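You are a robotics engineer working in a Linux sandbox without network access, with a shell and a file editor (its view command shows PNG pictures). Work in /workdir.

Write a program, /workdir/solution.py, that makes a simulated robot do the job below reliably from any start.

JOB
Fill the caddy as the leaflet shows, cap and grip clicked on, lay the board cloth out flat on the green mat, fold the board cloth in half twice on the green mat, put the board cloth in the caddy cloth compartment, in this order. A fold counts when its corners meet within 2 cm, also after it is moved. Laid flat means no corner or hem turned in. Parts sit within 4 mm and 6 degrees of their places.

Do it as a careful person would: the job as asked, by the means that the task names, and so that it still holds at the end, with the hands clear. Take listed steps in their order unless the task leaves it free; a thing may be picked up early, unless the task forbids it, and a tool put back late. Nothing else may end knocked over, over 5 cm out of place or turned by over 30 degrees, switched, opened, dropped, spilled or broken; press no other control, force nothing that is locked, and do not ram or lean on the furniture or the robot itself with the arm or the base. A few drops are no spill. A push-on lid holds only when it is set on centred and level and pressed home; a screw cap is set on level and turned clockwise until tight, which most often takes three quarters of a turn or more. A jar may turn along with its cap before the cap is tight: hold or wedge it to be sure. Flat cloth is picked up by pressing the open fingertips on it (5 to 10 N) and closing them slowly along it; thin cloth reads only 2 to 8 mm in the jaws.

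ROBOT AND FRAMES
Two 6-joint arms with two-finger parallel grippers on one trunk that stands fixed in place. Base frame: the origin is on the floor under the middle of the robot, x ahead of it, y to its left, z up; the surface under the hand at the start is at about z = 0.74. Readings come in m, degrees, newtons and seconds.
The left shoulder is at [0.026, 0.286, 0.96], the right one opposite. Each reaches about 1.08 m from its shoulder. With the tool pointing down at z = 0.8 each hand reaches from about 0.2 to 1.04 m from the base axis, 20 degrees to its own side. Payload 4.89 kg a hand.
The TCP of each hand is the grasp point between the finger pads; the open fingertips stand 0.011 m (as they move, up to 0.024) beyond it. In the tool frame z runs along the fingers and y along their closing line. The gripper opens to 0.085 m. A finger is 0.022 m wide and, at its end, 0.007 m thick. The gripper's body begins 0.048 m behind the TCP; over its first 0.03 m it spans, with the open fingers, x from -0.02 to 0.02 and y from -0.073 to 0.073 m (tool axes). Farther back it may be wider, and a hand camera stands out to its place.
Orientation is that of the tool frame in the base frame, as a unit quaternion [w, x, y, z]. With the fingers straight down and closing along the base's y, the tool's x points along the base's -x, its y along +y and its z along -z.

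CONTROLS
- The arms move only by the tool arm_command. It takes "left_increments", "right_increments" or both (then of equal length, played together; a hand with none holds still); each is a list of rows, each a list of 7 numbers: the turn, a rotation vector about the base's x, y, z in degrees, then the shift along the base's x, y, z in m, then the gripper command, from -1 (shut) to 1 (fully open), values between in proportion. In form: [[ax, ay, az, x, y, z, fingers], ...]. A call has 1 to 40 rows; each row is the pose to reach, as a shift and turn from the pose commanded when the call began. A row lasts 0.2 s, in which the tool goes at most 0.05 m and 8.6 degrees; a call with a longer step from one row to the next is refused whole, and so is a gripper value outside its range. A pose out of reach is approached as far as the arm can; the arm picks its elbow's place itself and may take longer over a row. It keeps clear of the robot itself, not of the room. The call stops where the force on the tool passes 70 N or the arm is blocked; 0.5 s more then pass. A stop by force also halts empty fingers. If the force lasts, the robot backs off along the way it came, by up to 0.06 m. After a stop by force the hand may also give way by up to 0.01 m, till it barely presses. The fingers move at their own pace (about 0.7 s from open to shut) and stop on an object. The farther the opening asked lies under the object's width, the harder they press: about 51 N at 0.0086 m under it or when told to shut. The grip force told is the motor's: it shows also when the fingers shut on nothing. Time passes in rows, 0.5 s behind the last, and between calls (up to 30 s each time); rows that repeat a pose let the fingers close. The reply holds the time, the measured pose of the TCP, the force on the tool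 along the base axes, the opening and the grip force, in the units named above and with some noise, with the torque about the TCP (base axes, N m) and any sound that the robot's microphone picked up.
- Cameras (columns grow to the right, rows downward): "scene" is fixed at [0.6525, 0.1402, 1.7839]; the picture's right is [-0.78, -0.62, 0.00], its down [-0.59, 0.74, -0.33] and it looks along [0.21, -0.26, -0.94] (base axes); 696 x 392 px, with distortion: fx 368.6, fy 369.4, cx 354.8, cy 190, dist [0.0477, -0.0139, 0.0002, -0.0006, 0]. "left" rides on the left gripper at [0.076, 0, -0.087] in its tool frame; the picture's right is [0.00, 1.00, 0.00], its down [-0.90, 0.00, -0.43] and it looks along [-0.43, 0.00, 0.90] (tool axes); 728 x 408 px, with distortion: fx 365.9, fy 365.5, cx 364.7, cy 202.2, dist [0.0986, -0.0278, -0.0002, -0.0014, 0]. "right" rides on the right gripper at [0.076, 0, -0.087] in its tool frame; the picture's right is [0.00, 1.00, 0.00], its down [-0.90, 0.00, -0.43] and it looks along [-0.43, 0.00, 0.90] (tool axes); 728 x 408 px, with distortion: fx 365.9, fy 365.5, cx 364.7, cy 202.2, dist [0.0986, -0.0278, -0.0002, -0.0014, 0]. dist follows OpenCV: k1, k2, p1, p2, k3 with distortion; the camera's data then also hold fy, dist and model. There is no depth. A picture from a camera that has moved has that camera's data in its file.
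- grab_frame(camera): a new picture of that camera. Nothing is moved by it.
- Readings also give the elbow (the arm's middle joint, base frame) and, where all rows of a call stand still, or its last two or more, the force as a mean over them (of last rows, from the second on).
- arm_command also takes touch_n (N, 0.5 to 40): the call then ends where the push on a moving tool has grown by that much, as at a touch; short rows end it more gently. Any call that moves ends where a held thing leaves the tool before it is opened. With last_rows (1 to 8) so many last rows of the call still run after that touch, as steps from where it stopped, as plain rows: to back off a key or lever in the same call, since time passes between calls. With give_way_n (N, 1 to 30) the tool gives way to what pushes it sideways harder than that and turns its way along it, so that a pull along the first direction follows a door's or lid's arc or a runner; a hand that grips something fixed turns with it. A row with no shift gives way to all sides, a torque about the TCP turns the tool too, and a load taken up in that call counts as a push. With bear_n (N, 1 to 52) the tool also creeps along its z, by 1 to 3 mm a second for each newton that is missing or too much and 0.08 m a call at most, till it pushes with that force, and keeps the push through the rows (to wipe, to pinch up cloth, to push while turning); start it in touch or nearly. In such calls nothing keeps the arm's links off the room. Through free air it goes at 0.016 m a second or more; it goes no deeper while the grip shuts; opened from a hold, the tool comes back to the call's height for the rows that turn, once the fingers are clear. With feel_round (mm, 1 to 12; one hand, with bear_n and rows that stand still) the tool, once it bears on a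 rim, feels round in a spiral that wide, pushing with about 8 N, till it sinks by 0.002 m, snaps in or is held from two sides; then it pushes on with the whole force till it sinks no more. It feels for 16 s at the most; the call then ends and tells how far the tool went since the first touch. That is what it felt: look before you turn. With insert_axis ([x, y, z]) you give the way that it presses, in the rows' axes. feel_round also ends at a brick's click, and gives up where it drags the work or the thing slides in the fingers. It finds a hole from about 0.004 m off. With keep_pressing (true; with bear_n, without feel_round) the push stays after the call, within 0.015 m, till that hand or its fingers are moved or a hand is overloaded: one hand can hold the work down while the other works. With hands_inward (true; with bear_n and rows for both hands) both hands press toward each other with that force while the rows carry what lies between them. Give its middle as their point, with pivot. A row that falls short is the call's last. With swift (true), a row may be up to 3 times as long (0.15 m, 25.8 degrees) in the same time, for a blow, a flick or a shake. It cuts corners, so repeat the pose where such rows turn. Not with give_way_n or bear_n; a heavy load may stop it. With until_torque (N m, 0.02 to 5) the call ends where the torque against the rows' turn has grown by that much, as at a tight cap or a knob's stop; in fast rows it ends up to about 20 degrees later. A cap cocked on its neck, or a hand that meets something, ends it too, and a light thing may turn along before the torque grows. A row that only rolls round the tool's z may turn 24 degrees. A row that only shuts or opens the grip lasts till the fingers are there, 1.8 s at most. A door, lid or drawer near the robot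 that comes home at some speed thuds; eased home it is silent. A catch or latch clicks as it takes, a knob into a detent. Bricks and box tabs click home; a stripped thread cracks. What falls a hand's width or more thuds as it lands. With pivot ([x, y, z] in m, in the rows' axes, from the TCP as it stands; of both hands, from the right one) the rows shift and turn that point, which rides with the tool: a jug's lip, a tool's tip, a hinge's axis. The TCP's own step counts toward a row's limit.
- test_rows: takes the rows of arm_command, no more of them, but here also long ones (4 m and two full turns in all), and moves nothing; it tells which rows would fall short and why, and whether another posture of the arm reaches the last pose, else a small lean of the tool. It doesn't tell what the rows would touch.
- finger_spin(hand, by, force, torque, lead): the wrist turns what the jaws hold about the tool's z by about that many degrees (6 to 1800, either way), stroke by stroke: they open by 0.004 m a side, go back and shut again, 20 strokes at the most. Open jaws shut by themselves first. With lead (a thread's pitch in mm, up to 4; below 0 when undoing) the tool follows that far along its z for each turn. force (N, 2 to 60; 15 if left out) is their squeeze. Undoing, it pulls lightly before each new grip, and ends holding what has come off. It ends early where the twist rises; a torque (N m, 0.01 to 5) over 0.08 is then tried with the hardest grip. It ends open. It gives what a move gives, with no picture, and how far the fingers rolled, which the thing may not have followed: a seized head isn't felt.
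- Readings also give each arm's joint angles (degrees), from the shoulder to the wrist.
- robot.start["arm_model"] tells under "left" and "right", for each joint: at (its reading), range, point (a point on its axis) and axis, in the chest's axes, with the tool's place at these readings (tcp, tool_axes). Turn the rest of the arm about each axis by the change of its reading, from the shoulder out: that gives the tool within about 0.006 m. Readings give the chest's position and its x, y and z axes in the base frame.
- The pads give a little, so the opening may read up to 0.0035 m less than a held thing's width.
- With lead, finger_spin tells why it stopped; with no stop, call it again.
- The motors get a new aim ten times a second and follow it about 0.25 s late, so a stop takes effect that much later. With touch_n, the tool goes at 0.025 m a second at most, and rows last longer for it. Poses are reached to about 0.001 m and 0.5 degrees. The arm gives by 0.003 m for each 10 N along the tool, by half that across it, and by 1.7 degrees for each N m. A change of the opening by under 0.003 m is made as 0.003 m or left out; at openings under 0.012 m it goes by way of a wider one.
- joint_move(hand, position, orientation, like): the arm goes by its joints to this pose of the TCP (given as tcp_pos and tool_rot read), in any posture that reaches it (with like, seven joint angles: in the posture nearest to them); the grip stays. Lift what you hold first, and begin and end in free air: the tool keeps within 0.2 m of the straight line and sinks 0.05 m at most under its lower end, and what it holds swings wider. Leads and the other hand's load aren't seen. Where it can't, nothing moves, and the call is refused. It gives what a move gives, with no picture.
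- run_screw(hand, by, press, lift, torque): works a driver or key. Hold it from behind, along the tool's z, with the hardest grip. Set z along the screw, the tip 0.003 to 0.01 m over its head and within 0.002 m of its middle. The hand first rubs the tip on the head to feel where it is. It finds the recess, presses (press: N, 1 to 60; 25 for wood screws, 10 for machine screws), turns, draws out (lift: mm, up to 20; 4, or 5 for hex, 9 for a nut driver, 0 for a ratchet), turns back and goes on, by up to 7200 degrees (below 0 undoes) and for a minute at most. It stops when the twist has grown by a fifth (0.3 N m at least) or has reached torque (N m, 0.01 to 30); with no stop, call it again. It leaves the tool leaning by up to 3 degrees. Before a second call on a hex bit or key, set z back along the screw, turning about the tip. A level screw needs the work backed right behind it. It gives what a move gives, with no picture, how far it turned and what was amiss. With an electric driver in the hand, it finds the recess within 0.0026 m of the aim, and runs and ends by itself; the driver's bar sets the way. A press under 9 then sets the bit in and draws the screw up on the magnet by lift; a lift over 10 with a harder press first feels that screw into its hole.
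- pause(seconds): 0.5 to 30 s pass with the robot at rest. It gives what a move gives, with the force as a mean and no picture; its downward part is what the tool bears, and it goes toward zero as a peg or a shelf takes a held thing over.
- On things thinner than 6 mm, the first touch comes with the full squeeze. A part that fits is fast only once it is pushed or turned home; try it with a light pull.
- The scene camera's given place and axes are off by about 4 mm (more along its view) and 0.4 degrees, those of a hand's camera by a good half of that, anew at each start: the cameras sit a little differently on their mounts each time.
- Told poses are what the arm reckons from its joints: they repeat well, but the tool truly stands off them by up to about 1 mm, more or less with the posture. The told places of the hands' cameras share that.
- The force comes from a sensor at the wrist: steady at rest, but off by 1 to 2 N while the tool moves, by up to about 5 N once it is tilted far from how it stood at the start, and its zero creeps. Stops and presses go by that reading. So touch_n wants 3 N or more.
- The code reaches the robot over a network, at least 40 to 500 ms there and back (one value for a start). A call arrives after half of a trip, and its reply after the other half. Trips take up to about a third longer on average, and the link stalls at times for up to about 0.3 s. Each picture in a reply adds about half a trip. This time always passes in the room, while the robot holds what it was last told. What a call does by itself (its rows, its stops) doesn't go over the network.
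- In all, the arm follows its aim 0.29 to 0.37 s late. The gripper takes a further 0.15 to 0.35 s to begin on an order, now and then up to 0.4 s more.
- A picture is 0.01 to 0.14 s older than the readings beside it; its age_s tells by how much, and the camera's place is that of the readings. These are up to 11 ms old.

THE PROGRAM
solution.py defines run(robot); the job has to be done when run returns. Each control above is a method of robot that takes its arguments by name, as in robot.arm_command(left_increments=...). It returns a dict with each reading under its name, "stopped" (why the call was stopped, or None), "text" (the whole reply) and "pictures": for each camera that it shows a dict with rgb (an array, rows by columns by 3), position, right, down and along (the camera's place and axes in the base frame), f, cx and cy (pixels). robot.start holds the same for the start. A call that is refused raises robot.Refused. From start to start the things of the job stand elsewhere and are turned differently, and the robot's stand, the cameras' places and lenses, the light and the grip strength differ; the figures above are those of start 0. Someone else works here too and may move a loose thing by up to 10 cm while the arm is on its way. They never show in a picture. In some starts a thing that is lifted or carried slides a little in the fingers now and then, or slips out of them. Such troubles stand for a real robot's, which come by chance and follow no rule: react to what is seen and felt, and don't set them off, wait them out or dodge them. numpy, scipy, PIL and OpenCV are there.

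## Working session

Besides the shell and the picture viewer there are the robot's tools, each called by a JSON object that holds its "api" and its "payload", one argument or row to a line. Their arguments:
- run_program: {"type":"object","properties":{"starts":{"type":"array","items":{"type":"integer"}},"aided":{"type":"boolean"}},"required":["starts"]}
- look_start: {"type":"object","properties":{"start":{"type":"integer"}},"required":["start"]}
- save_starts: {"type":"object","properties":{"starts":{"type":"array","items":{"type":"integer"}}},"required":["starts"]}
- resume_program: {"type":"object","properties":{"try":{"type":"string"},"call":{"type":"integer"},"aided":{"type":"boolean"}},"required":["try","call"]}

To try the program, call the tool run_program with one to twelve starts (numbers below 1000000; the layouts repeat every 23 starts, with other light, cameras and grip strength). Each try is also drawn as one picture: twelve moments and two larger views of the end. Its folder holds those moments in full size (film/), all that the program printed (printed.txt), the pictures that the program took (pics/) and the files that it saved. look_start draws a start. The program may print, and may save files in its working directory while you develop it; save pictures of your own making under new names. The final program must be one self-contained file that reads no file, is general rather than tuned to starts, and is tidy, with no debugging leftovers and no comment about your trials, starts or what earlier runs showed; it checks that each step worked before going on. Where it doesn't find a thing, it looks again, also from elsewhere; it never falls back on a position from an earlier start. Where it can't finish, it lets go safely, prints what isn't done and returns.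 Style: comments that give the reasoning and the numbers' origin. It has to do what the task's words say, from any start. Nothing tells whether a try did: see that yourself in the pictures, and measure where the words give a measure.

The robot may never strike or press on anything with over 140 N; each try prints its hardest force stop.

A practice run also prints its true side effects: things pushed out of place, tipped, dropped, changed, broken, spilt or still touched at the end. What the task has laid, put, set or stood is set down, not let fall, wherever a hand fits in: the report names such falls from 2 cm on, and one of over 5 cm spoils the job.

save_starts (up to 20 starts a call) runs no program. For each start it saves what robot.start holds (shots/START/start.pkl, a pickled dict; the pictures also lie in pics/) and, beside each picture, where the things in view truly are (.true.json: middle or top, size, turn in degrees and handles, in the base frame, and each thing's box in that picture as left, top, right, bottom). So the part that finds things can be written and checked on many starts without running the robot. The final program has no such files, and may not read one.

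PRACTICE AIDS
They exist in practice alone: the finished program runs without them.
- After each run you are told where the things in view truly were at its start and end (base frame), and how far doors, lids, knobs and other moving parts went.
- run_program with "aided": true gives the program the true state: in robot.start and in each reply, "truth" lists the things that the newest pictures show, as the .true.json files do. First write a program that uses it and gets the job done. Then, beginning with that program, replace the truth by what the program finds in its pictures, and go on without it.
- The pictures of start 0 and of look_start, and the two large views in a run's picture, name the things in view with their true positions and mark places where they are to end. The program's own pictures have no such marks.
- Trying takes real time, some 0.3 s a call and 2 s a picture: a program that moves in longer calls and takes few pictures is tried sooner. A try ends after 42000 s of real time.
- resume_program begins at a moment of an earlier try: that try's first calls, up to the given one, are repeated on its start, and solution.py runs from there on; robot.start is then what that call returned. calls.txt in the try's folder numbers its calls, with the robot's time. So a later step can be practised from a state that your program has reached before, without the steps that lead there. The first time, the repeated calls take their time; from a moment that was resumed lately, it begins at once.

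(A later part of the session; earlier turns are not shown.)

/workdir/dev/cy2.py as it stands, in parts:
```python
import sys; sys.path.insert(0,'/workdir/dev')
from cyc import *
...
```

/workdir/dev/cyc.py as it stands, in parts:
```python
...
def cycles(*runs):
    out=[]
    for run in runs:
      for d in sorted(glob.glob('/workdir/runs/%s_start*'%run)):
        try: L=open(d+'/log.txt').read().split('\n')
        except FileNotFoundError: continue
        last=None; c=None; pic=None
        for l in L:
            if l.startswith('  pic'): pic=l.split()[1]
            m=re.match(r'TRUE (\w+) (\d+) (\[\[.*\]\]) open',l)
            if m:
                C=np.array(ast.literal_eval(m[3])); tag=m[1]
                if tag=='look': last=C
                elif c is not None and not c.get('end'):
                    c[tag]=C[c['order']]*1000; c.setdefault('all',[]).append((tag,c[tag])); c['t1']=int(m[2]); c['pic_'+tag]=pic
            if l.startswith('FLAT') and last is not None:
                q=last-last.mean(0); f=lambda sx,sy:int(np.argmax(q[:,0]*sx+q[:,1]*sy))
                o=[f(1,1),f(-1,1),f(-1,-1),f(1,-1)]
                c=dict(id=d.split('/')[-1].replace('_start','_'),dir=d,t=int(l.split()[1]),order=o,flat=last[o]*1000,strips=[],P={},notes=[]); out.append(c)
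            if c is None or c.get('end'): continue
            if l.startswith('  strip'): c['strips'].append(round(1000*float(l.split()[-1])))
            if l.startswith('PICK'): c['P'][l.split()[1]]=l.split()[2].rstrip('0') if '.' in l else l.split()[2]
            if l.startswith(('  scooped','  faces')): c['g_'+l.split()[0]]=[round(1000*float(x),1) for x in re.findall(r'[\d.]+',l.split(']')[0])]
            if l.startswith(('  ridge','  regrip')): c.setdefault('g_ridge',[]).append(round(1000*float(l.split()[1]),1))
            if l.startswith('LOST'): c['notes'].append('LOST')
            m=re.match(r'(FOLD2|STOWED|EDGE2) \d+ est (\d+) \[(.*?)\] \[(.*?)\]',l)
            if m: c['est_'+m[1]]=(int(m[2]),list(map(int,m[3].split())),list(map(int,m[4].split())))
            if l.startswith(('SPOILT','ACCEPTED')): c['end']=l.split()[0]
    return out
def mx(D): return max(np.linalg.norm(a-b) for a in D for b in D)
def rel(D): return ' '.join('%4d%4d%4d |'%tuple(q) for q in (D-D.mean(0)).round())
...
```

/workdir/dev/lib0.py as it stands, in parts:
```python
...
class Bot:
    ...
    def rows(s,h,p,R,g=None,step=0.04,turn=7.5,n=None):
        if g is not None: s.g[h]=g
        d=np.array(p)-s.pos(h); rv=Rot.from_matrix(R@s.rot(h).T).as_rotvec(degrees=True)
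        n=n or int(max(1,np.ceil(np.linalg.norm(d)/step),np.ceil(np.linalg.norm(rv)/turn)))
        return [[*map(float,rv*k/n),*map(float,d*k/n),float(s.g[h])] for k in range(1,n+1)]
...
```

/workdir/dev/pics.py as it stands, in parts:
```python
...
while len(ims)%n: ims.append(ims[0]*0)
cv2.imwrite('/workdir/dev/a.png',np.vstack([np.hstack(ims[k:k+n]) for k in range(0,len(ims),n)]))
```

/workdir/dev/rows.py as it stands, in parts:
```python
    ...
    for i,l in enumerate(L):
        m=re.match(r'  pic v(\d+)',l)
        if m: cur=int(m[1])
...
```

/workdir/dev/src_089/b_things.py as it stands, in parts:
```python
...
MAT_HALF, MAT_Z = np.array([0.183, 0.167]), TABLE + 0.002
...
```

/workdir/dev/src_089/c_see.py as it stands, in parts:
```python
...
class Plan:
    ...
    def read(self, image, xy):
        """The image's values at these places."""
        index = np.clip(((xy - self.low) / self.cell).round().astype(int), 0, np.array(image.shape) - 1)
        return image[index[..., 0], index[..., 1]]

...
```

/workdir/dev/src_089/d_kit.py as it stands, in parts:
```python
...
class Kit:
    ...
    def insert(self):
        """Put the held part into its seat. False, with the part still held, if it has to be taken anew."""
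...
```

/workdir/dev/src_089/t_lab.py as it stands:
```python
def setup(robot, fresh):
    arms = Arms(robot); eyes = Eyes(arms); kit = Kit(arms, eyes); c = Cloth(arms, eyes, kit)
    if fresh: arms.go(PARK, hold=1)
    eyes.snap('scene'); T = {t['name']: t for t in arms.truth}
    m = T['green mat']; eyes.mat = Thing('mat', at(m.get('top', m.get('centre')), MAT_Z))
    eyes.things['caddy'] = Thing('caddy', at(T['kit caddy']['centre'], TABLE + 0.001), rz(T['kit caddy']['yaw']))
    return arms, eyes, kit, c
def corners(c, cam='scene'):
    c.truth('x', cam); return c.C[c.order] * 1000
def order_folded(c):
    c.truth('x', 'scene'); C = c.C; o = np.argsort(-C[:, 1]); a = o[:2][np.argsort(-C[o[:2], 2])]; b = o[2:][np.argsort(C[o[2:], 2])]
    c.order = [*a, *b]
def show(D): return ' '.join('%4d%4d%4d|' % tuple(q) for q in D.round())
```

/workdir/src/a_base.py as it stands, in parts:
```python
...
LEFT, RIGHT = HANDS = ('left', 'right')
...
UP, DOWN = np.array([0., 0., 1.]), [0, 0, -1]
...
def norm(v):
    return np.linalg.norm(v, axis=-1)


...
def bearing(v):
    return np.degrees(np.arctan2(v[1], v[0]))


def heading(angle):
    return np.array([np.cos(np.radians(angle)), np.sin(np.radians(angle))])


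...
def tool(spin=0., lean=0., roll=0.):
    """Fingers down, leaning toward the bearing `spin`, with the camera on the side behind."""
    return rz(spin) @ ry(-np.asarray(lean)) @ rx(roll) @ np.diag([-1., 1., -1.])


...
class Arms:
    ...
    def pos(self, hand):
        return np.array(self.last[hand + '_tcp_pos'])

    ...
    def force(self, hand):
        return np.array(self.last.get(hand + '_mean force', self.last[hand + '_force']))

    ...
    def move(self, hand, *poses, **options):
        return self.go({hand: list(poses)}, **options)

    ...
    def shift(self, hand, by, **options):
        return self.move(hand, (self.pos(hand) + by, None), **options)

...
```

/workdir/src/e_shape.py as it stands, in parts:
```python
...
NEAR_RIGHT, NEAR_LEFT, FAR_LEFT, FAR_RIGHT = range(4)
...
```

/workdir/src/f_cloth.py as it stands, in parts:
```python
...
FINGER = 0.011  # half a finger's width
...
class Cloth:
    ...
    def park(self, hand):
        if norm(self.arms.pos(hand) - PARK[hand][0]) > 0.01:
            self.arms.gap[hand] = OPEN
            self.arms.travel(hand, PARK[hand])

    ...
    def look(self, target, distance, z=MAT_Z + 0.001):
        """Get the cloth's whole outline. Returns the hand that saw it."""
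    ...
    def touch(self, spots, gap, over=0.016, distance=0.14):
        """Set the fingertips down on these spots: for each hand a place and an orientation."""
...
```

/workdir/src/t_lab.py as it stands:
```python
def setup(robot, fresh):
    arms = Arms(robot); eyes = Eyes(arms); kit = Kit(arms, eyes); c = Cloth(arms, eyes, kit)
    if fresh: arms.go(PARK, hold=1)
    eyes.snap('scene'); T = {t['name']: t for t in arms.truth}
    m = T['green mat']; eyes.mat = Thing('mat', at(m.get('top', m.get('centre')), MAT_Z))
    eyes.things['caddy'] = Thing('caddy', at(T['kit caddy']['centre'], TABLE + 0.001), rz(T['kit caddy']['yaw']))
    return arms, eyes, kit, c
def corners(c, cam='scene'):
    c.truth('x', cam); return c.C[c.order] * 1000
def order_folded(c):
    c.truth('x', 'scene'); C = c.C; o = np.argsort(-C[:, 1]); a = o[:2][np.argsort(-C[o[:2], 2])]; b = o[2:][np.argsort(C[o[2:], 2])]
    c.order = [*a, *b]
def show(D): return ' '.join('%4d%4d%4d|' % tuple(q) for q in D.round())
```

```bash
cd /workdir; cat > dev/cp.py <<'E'
import sys; sys.path.insert(0,'/workdir/dev')
from cyc import *
import cv2
# cp.py RUN width tags(comma) start:t ...
run,w,tags=sys.argv[1],int(sys.argv[2]),sys.argv[3].split(',')
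C=cycles(run); rows=[]
for a in sys.argv[4:]:
    s,t=a.split(':'); c=[c for c in C if c['id'].endswith('_'+s) and c['t']==int(t)][0]; row=[]
    for g in tags:
        if 'pic_'+g in c:
            im=cv2.resize(cv2.imread(c['dir']+'/'+c['pic_'+g]+'.png'),(w,w*408//728),interpolation=cv2.INTER_AREA)
        else: im=np.zeros((w*408//728,w,3),np.uint8)
        cv2.putText(im,a+' '+g,(3,14),0,0.5,(255,255,0),1); row.append(im)
    rows.append(np.hstack(row))
cv2.imwrite('/workdir/dev/a.png',np.vstack(rows))
E
python3 dev/cp.py 091 400 scooped,lifted,layT,STOWED 100:631 94:1202 99:449 99:982 104:1095 95:926
python3 - <<'E'
import sys; sys.path.insert(0,'/workdir/dev')
from cyc import *
for c in cycles('091'):
    if c['P'].get('lean')=='40' and 'STOWED' in c:
        print(c['id'],c['t'])
        for k in ('FOLD2','scooped','lifted','over'): print('   %-8s'%k,rel(c[k]),c[k].mean(0).round())
E
```

```text
091_100 631
   FOLD2      -6  -2  -4 |    4   0  -3 |    4   2   0 |    0   0   7 | [848. 104. 747.]
   scooped    -6  -3  -4 |    4  -1  -3 |    4   1   0 |   -1   2   6 | [847. 106. 747.]
   lifted     -8  -9   0 |   -4   0  -6 |   -2   3  -2 |   14   5   8 | [824. 102. 784.]
   over       -9  -9   0 |   -3   0  -6 |   -1   3  -3 |   12   5   9 | [ 768. -231.  787.]
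091_102 944
   FOLD2       0   3 -10 |   -6 -20  -8 |    6  12   4 |    0   5  13 | [842. 105. 753.]
   scooped    -1   2  -8 |   -7 -22  -6 |    8  12   2 |   -1   9  11 | [843. 106. 751.]
   lifted    -12   2  -7 |  -15 -17   4 |   10   5  -8 |   16  11  11 | [821. 101. 788.]
   over      -11   2  -8 |  -15 -17   3 |   10   5  -8 |   16  11  12 | [ 762. -229.  791.]
091_104 1095
   FOLD2      -6   0  -2 |    2  -2  -2 |    4  -1   0 |    0   2   4 | [847.  98. 744.]
   scooped    -7  -3  -2 |    4  -3  -2 |    6  -1   0 |   -3   8   4 | [850. 102. 744.]
   lifted     -9  -8  -4 |    0   0  -5 |    3  -4  -3 |    5  11  13 | [822.  98. 788.]
   over       -9  -7  -4 |    1   0  -5 |    3  -3  -3 |    4  11  13 | [ 754. -230.  790.]
091_105 1685
   FOLD2      -3   0  -6 |    4  -4  -2 |    6   2   0 |   -8   0   6 | [845. 112. 748.]
   scooped    -6   1  -4 |    4  -4  -2 |    7   2   0 |   -4   0   6 | [848. 111. 747.]
   lifted    -14  -4 -10 |   -8  -3  -6 |   -6   2  -7 |   26   5  22 | [826. 113. 793.]
   over      -13  -3 -11 |   -7  -3  -6 |   -5   2  -7 |   25   5  25 | [ 766. -224.  796.]
091_94 701
   FOLD2      -4   4  -6 |    2   3  -6 |    4  -6   5 |   -2  -1   6 | [846. 105. 749.]
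   scooped    -8   7  -5 |    2   4  -5 |    6  -8   4 |   -1  -2   5 | [851. 102. 748.]
   lifted     -6   4  -5 |   -4   2  -7 |    4  -9  -2 |    6   2  13 | [828.  91. 787.]
   over       -4   5  -5 |   -2   2  -6 |    3 -10  -2 |    4   2  14 | [ 761. -235.  788.]
091_94 1202
   FOLD2      -6   0  -2 |    2  -2  -2 |    4   2   0 |   -2   2   4 | [846. 114. 744.]
   scooped    -6   0  -2 |    4  -2  -2 |    6   0  -1 |   -2   2   4 | [848. 114. 745.]
   lifted    -29   0  -3 |    9   9  -8 |    6  -8  -4 |   14  -2  14 | [827. 102. 792.]
   over      -23   2  -4 |    7   9  -7 |    4  -9  -3 |   12  -2  15 | [ 759. -229.  794.]
091_95 926
   FOLD2      -6  -1  -2 |    4  -5  -2 |    5   6  -1 |   -2   1   4 | [847. 206. 745.]
   scooped    -9  -1  -2 |    4  -5  -2 |    5   5  -1 |    0   0   4 | [850. 206. 745.]
   lifted     -8   0  -1 |   -7   2  -4 |   -3   0  -4 |   17  -2   8 | [821. 210. 785.]
   over       -8   0  -2 |   -6   2  -5 |   -3   0  -4 |   18  -2  10 | [ 759. -128.  789.]
091_99 449
   FOLD2      -8   0  -2 |    4   2  -2 |    4  -2  -1 |    0  -2   6 | [850. 106. 745.]
   scooped   -11   2  -2 |    5   2  -2 |    8  -5  -2 |   -3   0   5 | [854. 104. 745.]
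   lifted    -33  -1   2 |    4   7  -9 |    8  -7  -7 |   20   1  13 | [827. 109. 793.]
   over      -28  -1   1 |    3   7  -8 |    7  -7  -6 |   18   1  14 | [ 762. -224.  796.]
091_99 982
   FOLD2      -7   0  -2 |    3   0  -2 |    4   2   0 |   -1  -2   5 | [848. 110. 747.]
   scooped    -9  -1  -2 |    5  -2  -2 |    7   3  -1 |   -2   1   6 | [851. 112. 746.]
   lifted     -7  -5  -4 |   -3  -1  -7 |   -1   1  -6 |   12   6  17 | [829. 108. 787.]
   over       -6  -6  -4 |   -3  -2  -7 |   -1   0  -6 |   11   8  17 | [ 755. -224.  789.]
```

View /workdir/dev/a.png

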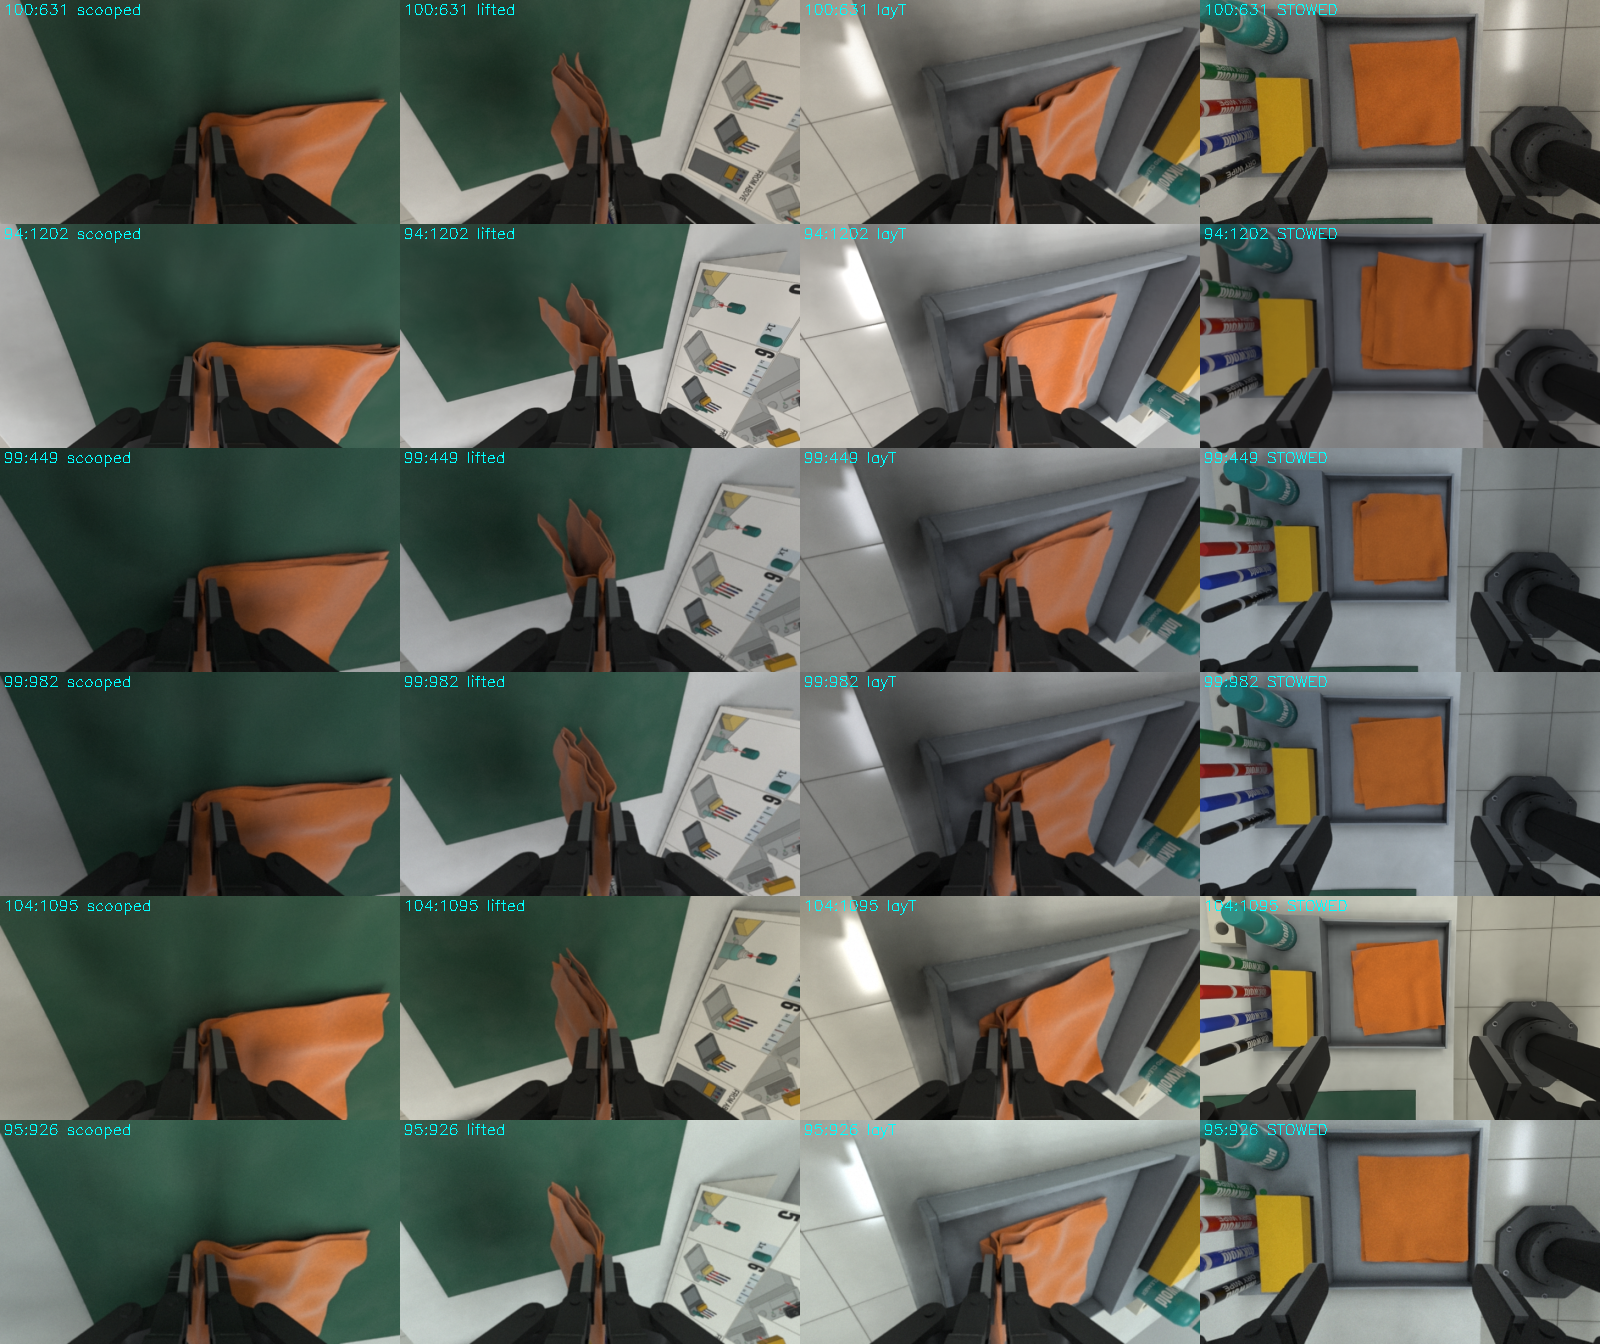

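```bash
cd /workdir; python3 - <<'E'
import sys; sys.path.insert(0,'/workdir/dev')
from cyc import *
for c in cycles('086'):
    if 'STOWED' in c and 'edge' in c:
        A=c['all']; k=[i for i,(t,_) in enumerate(A) if t=='scooped'][0]; base=A[k-1][1]
        st=[D for t,D in A if t=='STOWED'][0]
        print(c['id'][4:],'%4d'%c['t'],'%2d'%mx(base),'edge',rel(c['edge']-base),'%2d'%mx(c['edge']),' st',rel(st-c['edge']),'%2d'%mx(st),c.get('g_scooped'),c.get('g_faces'),*c['P'].values())
E
sed -n '/# ---- stowing/,/def put_away/p' dev/src_089/f_cloth.py
```

```text
71  826 25 edge   10  -1   0 |   10  -1   0 |  -10   1   0 |  -10   2   0 | 28  st  -53  50   0 |   19 -50  -1 |   24 -59   0 |   11  60   1 | 133 [4.8] [10.4, 11.5] 0.014 0. one 10 0.02 0. 8 -0.003 B
72  558  8 edge    6  -3   0 |    4  -4   0 |    4  -5   1 |  -14  13  -2 | 24  st   -4  -2   0 |    0   2   0 |    4  -2   2 |    0   2  -2 | 29 [4.5] [5.3, 4.5] 0.014 0.005 one 4 0.026 0.004 4 -0.012 C
72 1019 22 edge    1   0   0 |   -1  -1   0 |    0  -1   0 |    0   1   1 | 21  st  -11   6   0 |    4  -3   0 |    4  -4   0 |    3   2   0 | 20 [4.5] [4.7, 2.7] 0.014 0. one 10 0.02 0.004 4 -0.012 B
74 1231 35 edge    2  -1  -2 |    3  -2   0 |    4  -2   1 |  -10   4   1 | 35  st  -16   8   7 |    4  -3   1 |    4  -2  -3 |    7  -3  -4 | 45 [5.1] [4.0, 3.2] 0.014 0. one 4 0.026 0.004 4 -0.012 B
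77  557 28 edge    2   6   0 |    2   6   2 |    4  -4   2 |   -8  -8  -2 | 32  st   -7   9  -2 |    0  -1  -2 |    1  -5   1 |    6  -2   2 | 28 [1.9] [4.1, 3.2] 0.014 -0.004 one 4 0.02 0.004 4 -0.012 B
77 1046 10 edge    4  -3   0 |    5  -4   1 |    5  -5   0 |  -13  11  -2 | 27  st  -26 -22   2 |    7   6   0 |   10   8  -3 |    9   8   0 | 54 [1.9] [3.2, 2.7] 0.014 -0.004 one 10 0.02 0.004 8 -0.012 B
78 1322 16 edge    3  -1   0 |   -1   0   0 |    0  -1   0 |   -2   1   0 | 15  st  -14   8   2 |    7  -7   1 |    5  -3  -2 |    2   3  -1 | 22 [4.4, 1.5] [4.7, 3.2] 0.017 0. wide 4 0.02 0.004 4 -0.003 B
79  957 19 edge    2   0   1 |   -1   0   0 |    2   0   0 |   -2   0   0 | 18  st   -8  -7   0 |    5 -12  -2 |    2  10   1 |    0   9   2 | 18 [6.5] [4.3, 4.1] 0.014 0. one 4 0.026 0.004 4 -0.003 C
79 3023 22 edge    2   0   0 |    2   0   0 |    0  -2   0 |   -4   2   0 | 20  st   -5   8  -1 |    3  -6   0 |   -1  -4  -1 |    3   2   1 | 15 [2.4] [4.3, 1.9] 0.017 -0.004 one 10 0.02 0. 4 -0.003 B
80  546 16 edge    0   0   0 |    0   0   0 |    0   0   0 |   -2  -1   1 | 17  st   -2   0   0 |    1  -2   0 |    1  -6   0 |   -1   8   0 | 10 [3.2] [4.3, 3.2] 0.014 0.005 one 4 0.026 0. 4 -0.003 C
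80 1190 17 edge    4  -2   0 |    3  -2   0 |    3  -2   2 |   -9   5  -2 | 27  st   -1  -3   0 |    1  -3   3 |    3   0  -2 |   -2   5  -1 | 33 [5.6] [3.6, 3.2] 0.014 -0.004 one 4 0.026 0. 8 -0.003 B
80 1747 13 edge    4   0   0 |    2   0   0 |    0  -2   0 |   -4   3   1 |  9  st   -8   4   1 |    4  -2   0 |    2  -4   0 |    2   1  -1 | 14 [6.8, 3.6] [4.3, 3.6] 0.017 0. wide 10 0.026 0. 8 -0.012 B
80 2416  9 edge    1   0   0 |    0   0   0 |    0   0   1 |    0   0   0 |  8  st   -9   2   0 |    4  -2   0 |    3   0  -1 |    3   0   1 | 21 [4.9] [4.0, 3.6] 0.017 -0.004 one 0 0.026 0. 8 -0.003 B
81  524 21 edge    2   5  -1 |    0   2  -1 |    0  -4   0 |   -2  -3   1 | 15  st   -4   0   0 |    2  -4   0 |    1   0   0 |    0   4  -2 | 12 [4.5, 2.1] [4.5, 3.3] 0.014 -0.004 wide 0 0.02 0. 8 -0.012 B
81 1318 23 edge    6   0   0 |    2   1   0 |   -2  -3  -1 |   -6   2   1 | 24  st   -6   2   0 |    0   0  -1 |    4  -2   0 |    3   1   1 | 24 [4.8, 2.7] [4.5, 3.3] 0.017 0.005 wide 10 0.02 0. 8 -0.012 C
81 1824 21 edge    0   0   1 |    0   0   1 |   -1   0  -1 |    0   0   0 | 21  st   -7   6   0 |    2  -3   0 |    2  -4   0 |    2   0   0 | 17 [2.7] [3.9, 3.6] 0.014 -0.004 one 0 0.026 0. 4 -0.012 C
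81 2303 18 edge    5  -6   2 |    0   0   0 |   -2   3   0 |   -3   4   0 | 15  st  -12   6  -1 |    2  -4   0 |    4  -2   1 |    6   0   0 | 21 [6.3, 2.4] [4.5, 4.8] 0.017 0.005 wide 10 0.026 0.004 8 -0.003 C
81 3130 18 edge    2   0   0 |    2  -2   0 |    0   0   0 |   -6   2   0 | 17  st   -4  -6   0 |  -14   4  -6 |    2   1   2 |   16   0   4 | 21 [2.1] [3.3, 2.4] 0.014 0.005 one 10 0.02 0. 8 -0.012 C
82  573 12 edge    3  -2   0 |   -1   0   1 |   -1   1   0 |   -2   1   0 | 11  st  -10   4   1 |    6  -5  -1 |    2  -1  -2 |    2   2   1 | 16 [3.9, 3.9] [4.4, 3.2] 0.017 0.01 wide 0 0.02 0.004 4 -0.003 B
89 1137 18 edge    1   0   0 |    3  -1   2 |    0   0   2 |   -5   2  -4 | 17  st  -22   4   3 |    6  -4   0 |    4  -2  -4 |   12   2   0 | 34 [3.6] [4.1, 2.9] 0.014 0.01 one 10 0.026 0. 8 -0.012 B
    # ---- stowing

    def pull_to_edge(self):
        """Pull the folded cloth by its spine until that stands out over the table's edge."""
        arms, quad = self.arms, self.seen.quad
        along = unit(quad[NEAR_LEFT] - quad[NEAR_RIGHT])
        out = np.array([along[1], -along[0]])
        mode, tilt, inside = pick('mode', 'one', 'wide'), pick('tilt', 0, 4, 10), pick('inside', 0.02, 0.026)
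        ahead, force = pick('ahead', 0.0, 0.004), pick('force', 4, 8)
        pair = {'one': Pair({RIGHT: (np.zeros(3), tool(90))}), 'wide': Pair.abreast(0.118, 90, 8)}[mode]
        swing, gap = rz(bearing(out)) @ ry(-tilt), inside + 0.01
        middle = quad[:2].mean(0) + (inside - gap / 2) * out + -0.004 * along
        spots = {hand: (middle + (swing @ place)[:2], swing @ R) for hand, (place, R) in pair.hands.items()}
        if mode == 'one':
            self.park(LEFT)
        else:
            arms.go(Pair.abreast(0.22, 90, 15).poses(*middle, 0.93))
        self.touch(spots, gap, over=0.02)
        shares = np.minimum(np.arange(1, 10) / 7, 1)
        arms.send({hand: [(arms.pos(hand) + at((gap / 2 + ahead) * share * out, 0), R) for share in shares] for hand, (_, R) in spots.items()},
                  {hand: gap * (1 - shares) for hand in spots}, bear_n=force, insert_axis=DOWN)
        dbg('  scooped', [arms.opening(h) for h in spots]); self.truth('scooped', 'scene')  #DBG
        pair = Pair({hand: (place, ry(-tilt) @ R) for hand, (place, R) in pair.hands.items()})
        x, y, z = np.mean([self.fingertips(hand) for hand in spots], 0)
        self.carry(pair.ways([(x, y, z + 0.004, 0, bearing(out)), (TABLE_EDGE - 0.011, y, z + 0.002)]), step=0.012, hold=1)
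        self.truth('pulled', 'scene')  #DBG
        shares, drift = np.minimum(np.arange(1, 8) / 5, 1), pick('drift', -0.012, -0.003)
        arms.send({hand: [(arms.pos(hand) + [drift * share, 0, -0.004 * (drift > 0)], arms.rot(hand)) for share in shares] for hand in spots},
                  {hand: BITE * shares for hand in spots})
        arms.go({hand: (arms.pos(hand) + 0.12 * UP, None) for hand in spots})
        self.look([0.62, y], 0.3, TABLE + 0.003)
        dbg('EDGE', np.round(self.truth('edge') or [], 3)[-1:], self.seen.quad[:2].round(3).tolist())  #DBG

    def stow(self):
        """Take the overhanging spine by its faces with both hands, and lay the cloth into the compartment."""
        arms, spine = self.arms, self.seen.quad[:2].mean(0) - [0, 0.005]
        self.park(LEFT)
        self.kit.see_caddy()
        self.park(RIGHT)
        x, y = self.eyes.things['caddy'].place(COMPARTMENT)[:2]
        wall = x + 0.099
        pair = Pair.abreast(0.118, 90, 11)
        arms.gap.update({LEFT: 0.05, RIGHT: 0.05})
        arms.go(Pair.abreast(0.22, 90, 11).ways([(0.56, spine[1], 0.95, 40)]))
        at_edge = TABLE_EDGE - 0.005
        arms.go(pair.ways([(0.53, spine[1], 0.8, 65), (0.53, spine[1], 0.745, 65), (at_edge, spine[1], 0.743, 65)]), step=0.025, hold=1)
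        arms.grip({LEFT: 0.013, RIGHT: 0.013}, rows=4, hold=1)
        arms.go(pair.ways([(at_edge + 0.006, spine[1], 0.758, 35)]), step=0.01, hold=1)
        arms.grip({LEFT: 0, RIGHT: 0}, rows=5, hold=2)
        self.truth('faces', 'scene')  #DBG
        dbg('  faces', [arms.opening(h) for h in HANDS], [arms.force(h) for h in HANDS])  #DBG
        self.carry(pair.ways([(0.59, spine[1], 0.78, 35), (0.63, spine[1], 0.85, 30), (0.68, spine[1], 0.92, 20)]), step=0.02, hold=2)
        y -= 0.005
        self.carry(pair.ways([(wall - 0.05, y, 0.92, 25)]), step=0.03, hold=2, ease=True)
        self.truth('over', 'scene')  #DBG
        end = [(-0.13, 0.778, 30), (-0.155, 0.76, 35)]
        V = dict(A=[(-0.04, 0.887, 28), (0.002, 0.887, 30), (0.002, 0.887, 30), (-0.002, 0.868, 30), (-0.035, 0.85, 28), (-0.08, 0.82, 28), *end],
                 B=[(-0.04, 0.965, 28), (0.012, 0.965, 30), (0.008, 0.925, 30), (-0.015, 0.885, 30), (-0.045, 0.84, 28), (-0.085, 0.805, 28), *end],
                 C=[(-0.022, 0.9, 30), (-0.022, 0.878, 30), (-0.045, 0.858, 28), (-0.085, 0.82, 28), *end],
                 D=[(0.003, 0.918, 30), (0.003, 0.918, 30), (0, 0.895, 30), (-0.035, 0.855, 28), (-0.08, 0.815, 28), *end])
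        v = pick('lay', 'B', 'C')
        self.carry(pair.ways([(wall + a, y, z, tilt) for a, z, tilt in V[v]]), step=0.013, hold=1)
        self.truth('lay' + v, 'scene')  #DBG
        self.let_go(0.018, {hand: np.array([-0.018, 0, 0.034]) for hand in HANDS})
        if self.inspect([x, y], TABLE + CADDY_FLOOR, 'STOWED')[1] is not None:
            raise Spoilt

    def put_away(self):
```

```bash
cd /workdir; cat src/t_drag.py; cat > src/t_x.py <<'E'
LAB = True
def run(robot):
    arms, eyes, kit, c = setup(robot, False); c.order = [1, 0, 3, 2]
    eyes.mounts[LEFT] = np.array([0.0027, 0.0015, 0.0095, -0.179, -0.0528, -0.1461])
    def state(tag, cam='scene'):
        D = corners(c, cam); print('%-8s' % tag, show(D - D.mean(0)), D.mean(0).round(), round(max(norm(a - b) for a in D for b in D)), 'hand', (1000 * arms.pos(RIGHT)).round(1), arms.force(RIGHT))
    def drag(inside, by, force, lean=20, step=0.006):
        c.look([0.72, 0.03], 0.3, MAT_Z + 0.003)
        quad = c.seen.quad; spin = bearing(quad[NEAR_LEFT] - quad[NEAR_RIGHT]) - 90
        print('spine', quad[:2].round(4).tolist(), 'drag', inside, by, force)
        c.park(LEFT)
        R = tool(spin, lean); xy = quad[:2].mean(0) + (inside + FINGER * heading(lean)[0]) * heading(spin)
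        c.touch({RIGHT: (xy, R)}, 0.08, over=0.025)
        state('touched', RIGHT)
        arms.move(RIGHT, *[(arms.pos(RIGHT) + [x, 0, 0], None) for x in (0, 0, -by)], step=step, hold=2, bear_n=force, insert_axis=DOWN)
        state('dragged', RIGHT)
        arms.shift(RIGHT, 0.1 * UP); state('up')
    state('start')
    drag(0.007, 0.02, 5)
    drag(0.011, 0.02, 8)
    drag(0.009, 0.05, 8, step=0.003)
    drag(0.022, 0.03, 5)
E
dev/b.sh t_lab.py t_x.py
```

```text
def run(robot):
    arms = Arms(robot); eyes = Eyes(arms)
    C = true_cloth(arms, 'start'); x, y = 0.665, 0.022
    R = tool(0); arms.move(LEFT, ([0.7, 0.05, 0.9], R))
    for force, dx, by in ((6, 0.016, [0, -0.02, 0]), (15, 0.016, [0, 0.02, 0]), (3, 0.016, [0, -0.02, 0]), (30, 0.016, [0, 0.02, 0]), (6, 0.12, [0.02, 0, 0]), (15, 0.12, [-0.02, 0, 0])):
        drag(arms, {LEFT: [x + dx, y]}, {LEFT: R}, {LEFT: np.array(by)}, force, 0., 0.004)
        C0, C = C, true_cloth(arms, 'F %d' % force, LEFT); print(((C - C0) * 1000).round().tolist())
2294 ../solution.py
```

{"api": "resume_program", "payload": {
  "try": "089_start81",
  "call": 369,
  "aided": true
}}

```text
start 81: the program ran to its end; ended at 860 s after 50 calls; force stops 0; side effects: none; picture: runs/092_start81/film.png
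truly, at the start (base frame, m): kit caddy middle [0.853, -0.157, 0.76], turned 156.0 degrees; kit pen middle [0.945, -0.478, 0.812], turned -90.0 degrees; kit pen middle [0.945, -0.386, 0.812], turned -90.0 degrees; kit pen middle [0.945, -0.524, 0.812], turned -90.0 degrees; kit pen middle [0.945, -0.432, 0.812], turned -90.0 degrees; cleaner bottle middle [1.102, -0.404, 0.798], turned 13.0 degrees; eraser pad middle [0.718, -0.5, 0.751], turned -18.0 degrees; spray cap middle [0.838, -0.606, 0.755], turned 59.0 degrees; eraser grip middle [0.686, -0.398, 0.751], turned -14.0 degrees; board cloth middle [0.832, 0.259, 0.759], its own corners [[0.74, 0.218, 0.743], [0.835, 0.244, 0.741], [0.939, 0.362, 0.741], [0.846, 0.171, 0.755]], 21% lying open; green mat top [0.835, 0.058, 0.742], turned -90.0 degrees; caddy cloth compartment top [0.874, -0.11, 0.746], turned 156.0 degrees
truly, at the end (base frame, m): kit caddy middle [0.755, -0.301, 0.758], turned -91.0 degrees; kit pen middle [0.89, -0.221, 0.812], turned 35.0 degrees; kit pen middle [0.89, -0.257, 0.812], turned 40.0 degrees; kit pen middle [0.889, -0.293, 0.812], turned 26.0 degrees; kit pen middle [0.888, -0.33, 0.812], turned 20.0 degrees; cleaner bottle middle [0.857, -0.377, 0.803], turned 136.0 degrees; eraser pad middle [0.837, -0.269, 0.782], turned 89.0 degrees; spray cap middle [0.857, -0.377, 0.851], turned -163.0 degrees; eraser grip middle [0.837, -0.269, 0.797], turned 89.0 degrees; board cloth middle [0.683, 0.031, 0.745], its own corners [[0.753, 0.105, 0.744], [0.748, 0.106, 0.743], [0.734, 0.105, 0.749], [0.753, 0.102, 0.749]], 27% lying open; green mat top [0.835, 0.058, 0.742], turned -90.0 degrees; caddy cloth compartment top [0.703, -0.301, 0.744], turned -91.0 degrees
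start      -6  -2  -3|    3   0  -2|    5   2   2|   -1   0   3| [846. 100. 746.] 13 hand [ 550.2 -449.8 1020.3] [-0.3  0.1  0.8]
spine [[0.7045, -0.0449], [0.6975, 0.1004]] drag 0.007 0.02 5
touched    -6  -2  -3|    4  -1  -2|    4   2   2|   -2   0   3| [846. 101. 746.] 12 hand [714.2  28.5 760.3] [-1.1  0.8  2.9]
dragged    -2  -2  -3|    5  -1  -2|    5   1   3|   -7   1   3| [830. 101. 746.] 13 hand [695.1  28.2 759.7] [3.01 1.39 4.92]
up         -3  -2  -3|    5  -1  -2|    5   1   3|   -8   2   3| [830. 101. 746.] 14 hand [694.   28.1 858.2] [-1.3  0.7  0.3]
spine [[0.6894, -0.046], [0.6801, 0.0999]] drag 0.011 0.02 8
touched    -3  -2  -3|    5  -1  -2|    5   1   3|   -8   2   3| [830. 101. 746.] 14 hand [702.2  27.9 761. ] [-1.1  0.8  3.2]
dragged    -2   0  -3|    5  -2  -2|    5   0   3|   -8   2   3| [819.  96. 746.] 14 hand [684.5  27.5 759.8] [5.09 1.46 7.61]
up         -2   0  -3|    6   0  -2|    6   0   3|   -8   1   3| [818.  95. 746.] 15 hand [681.9  27.4 856.1] [-0.8  1.3  1. ]
spine [[0.6721, -0.0466], [0.6689, 0.1009]] drag 0.009 0.05 8
touched    -2   0  -3|    6   0  -2|    6   0   3|   -8   1   3| [818.  95. 746.] 15 hand [685.5  27.7 761.5] [-1.3  0.4  3.1]
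dragged    -2   0  -3|    5   0  -2|    5   0   3|   -9   0   3| [771. 106. 746.] 15 hand [635.9  27.9 757.7] [1.06 0.69 7.44]
up         -2   0  -3|    5   0  -2|    5   0   3|   -9   0   3| [770. 108. 746.] 15 hand [635.2  27.6 854.9] [-0.7  1.2  1.3]
spine [[0.6408, -0.047], [0.6219, 0.0989]] drag 0.022 0.03 5
touched    -2   0  -3|    5   0  -2|    5   0   3|   -9   0   3| [770. 108. 746.] 15 hand [659.6  30.1 761.3] [-1.2  0.5  3.5]
dragged     1   2  -3|    6   0  -2|    6  -2   3|  -13   0   2| [747. 104. 746.] 19 hand [629.2  29.2 758.2] [0.24 0.8  4.71]
up          1   2  -3|    6   0  -2|    6  -2   3|  -13   0   3| [747. 104. 746.] 20 hand [628.7  29.3 856.6] [-0.8  1.1  0.5]
```

```bash
cd /workdir; python3 - <<'E'
import sys; sys.path.insert(0,'/workdir/dev')
from cyc import *
import cv2
ims=[]
for c in cycles('091'):
    L=open(c['dir']+'/log.txt').read(); L=L[:L.index('FLAT %d'%c['t'])]
    dd=re.findall(r'PICK ddepth (\S+)',L)[-1]; dw=re.findall(r'PICK dwidth (\S+)',L)[-1]; ms=re.findall(r'sides (\[.*)',L)[-1]; pic=re.findall(r'pic v(\d+)',L)[-1]
    f=c['fold1']; e=max(np.linalg.norm(f[0]-f[1]),np.linalg.norm(f[2]-f[3]))
    L=open(c['dir']+'/log.txt').read(); L=L[L.index('FLAT %d'%c['t']):]; m2=re.findall(r'sides (\[.*)',L)[0]
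    print(c['id'][4:],c['t'],dd[3:5],dw[3:5],ms.replace('missing ',''),'z',(c['flat'][:,2]-743).astype(int),'L',(f[0]-f[1]).astype(int),'R',(f[3]-f[2]).astype(int),m2.replace('missing ',''))
    if e>17:
        ims.append(np.vstack([cv2.resize(cv2.imread(c['dir']+'/t%s.png'%p)[80:480,100:500],(260,260),interpolation=cv2.INTER_AREA) for p in (pic,c['pic_fold1'][1:4])]))
cv2.imwrite('dev/a.png',np.hstack(ims))
E
```

```text
100 631 11 16 [293 296 289 294] [3 4 1 2] z [0 0 0 3] L [ 2 -6  0] R [-2 -7  5] [292 144 300 146] [1 1 6 3]
101 578 16 16 [295 292 294 297] [4 2 1 1] z [4 0 0 3] L [-21  13   7] R [ 7 10  3] [297 145 305 147] [ 1  2 12  6]
101 703 16 26 [288 290 296 293] [2 1 2 3] z [0 3 5 0] L [ 6 -3  2] R [-2 -3  0] [292 146 300 145] [1 2 3 6]
101 1402 11 16 [293 286 292 289] [5 3 0 2] z [0 2 0 0] L [6 7 1] R [2 5 1] [296 133 301 149] [0 3 3 8]
101 1524 11 16 [289 295 291 291] [3 5 2 1] z [0 3 1 0] L [ 2 -1  3] R [ 0 -1  1] [290 144 300 146] [2 2 5 6]
102 944 16 26 [295 293 293 294] [3 8 1 1] z [0 0 0 3] L [29 16  0] R [4 5 5] [294 147 301 146] [0 2 4 3]
102 1709 11 16 [294 294 296 294] [4 2 2 3] z [0 1 0 1] L [  6 -10   0] R [-2 -5  1] [295 144 301 147] [1 2 7 6]
104 555 11 26 [293 292 291 296] [3 2 1 1] z [4 0 0 3] L [-3  3  7] R [5 4 4] [293 144 299 148] [2 0 4 5]
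104 1095 11 16 [289 297 294 294] [4 4 1 1] z [7 0 2 0] L [ 1 -6  9] R [-1 -5  1] [295 147 297 142] [9 1 4 4]
104 1845 11 26 [291 297 295 293] [8 4 2 2] z [0 5 0 0] L [ 7 -6  0] R [-13 -16  -8] [299 146 301 145] [ 5  1  7 12]
105 516 11 26 [293 292 292 295] [3 3 1 0] z [1 0 0 3] L [-6  3  5] R [2 0 4] [298 145 294 146] [1 9 3 2]
105 1078 16 16 [293 290 294 295] [2 6 0 3] z [2 0 0 0] L [-2  5  1] R [ 4  6 -1] [296 146 294 148] [0 1 0 5]
105 1685 16 16 [291 293 293 293] [3 4 1 0] z [ 1 13  0  5] L [1 6 1] R [-1  4  4] [292 146 297 144] [0 1 5 4]
90 539 11 16 [295 295 293 294] [2 4 1 1] z [0 0 9 0] L [-1  1  1] R [-1  0  4] [293 146 298 146] [0 0 4 4]
90 1078 16 26 [296 295 292 295] [6 2 2 3] z [1 3 8 0] L [ 0 -3  3] R [ 1 -2  3] [294 146 298 147] [0 0 4 6]
90 1651 11 16 [294 295 297 293] [3 6 3 1] z [0 0 7 7] L [13 24 -4] R [15 12  7] [296 149 306 144] [5 2 6 8]
90 1831 16 26 [292 294 292 295] [5 7 2 1] z [4 0 3 4] L [ 8 19  2] R [ 9 10  3] [295 149 306 143] [ 4  3  5 11]
91 629 11 16 [295 293 293 294] [2 3 1 2] z [0 0 1 1] L [-1  6  2] R [4 6 2] [295 145 301 147] [1 0 4 6]
91 1277 11 26 [290 296 288 291] [5 6 0 2] z [0 0 1 2] L [5 4 2] R [ 68 -48  -7] [288 144 293 143] [3 2 3 3]
91 1437 11 16 [296 294 290 293] [3 4 1 1] z [1 0 0 0] L [-3  7  2] R [ 4  7 -1] [298 146 300 147] [ 1 11  4  6]
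94 576 11 16 [294 295 292 295] [3 4 0 1] z [1 0 4 3] L [ 9 -7  3] R [-14 -11   5] [295 147 302 145] [1 1 7 8]
94 701 11 16 [294 296 296 293] [2 3 3 2] z [0 0 9 0] L [-2  4  0] R [1 3 1] [295 146 298 147] [1 0 4 2]
94 1202 11 26 [295 296 290 295] [2 4 1 1] z [3 3 3 0] L [ 6 -2  4] R [-1 -3  1] [293 146 296 148] [2 2 5 4]
95 485 11 26 [295 296 294 296] [2 2 1 3] z [0 0 0 0] L [-1  2  1] R [-2  2  2] [295 147 298 147] [1 1 3 3]
95 926 11 26 [295 295 291 296] [4 3 0 4] z [0 0 1 0] L [-2  3  0] R [-3  3  2] [294 146 296 145] [1 0 5 5]
97 817 11 16 [292 295 291 294] [4 4 2 3] z [ 0  0  4 10] L [ 4 -5 -1] R [-2 -3 12] [290 145 300 146] [0 2 7 3]
97 1102 16 16 [292 294 291 293] [4 3 2 2] z [0 0 4 7] L [ 1 -3  1] R [-1 -3 10] [292 144 300 146] [1 1 4 4]
98 690 11 16 [295 294 293 293] [4 4 1 1] z [0 0 0 0] L [2 0 2] R [-3 -3  2] [299 146 296 146] [13  1  3  4]
99 449 11 26 [297 295 293 296] [3 2 3 0] z [0 0 9 0] L [ 1 -4  2] R [-2 -2  5] [298 149 297 146] [11  1  5  2]
99 982 16 16 [296 292 288 294] [3 5 2 1] z [0 4 0 0] L [-1  1  2] R [3 3 0] [293 146 299 147] [2 1 5 6]
99 1666 11 16 [295 295 297 294] [2 3 2 2] z [0 3 5 0] L [ 4 -5  2] R [-2 -3  1] [299 148 301 145] [11  0  4  5]
```

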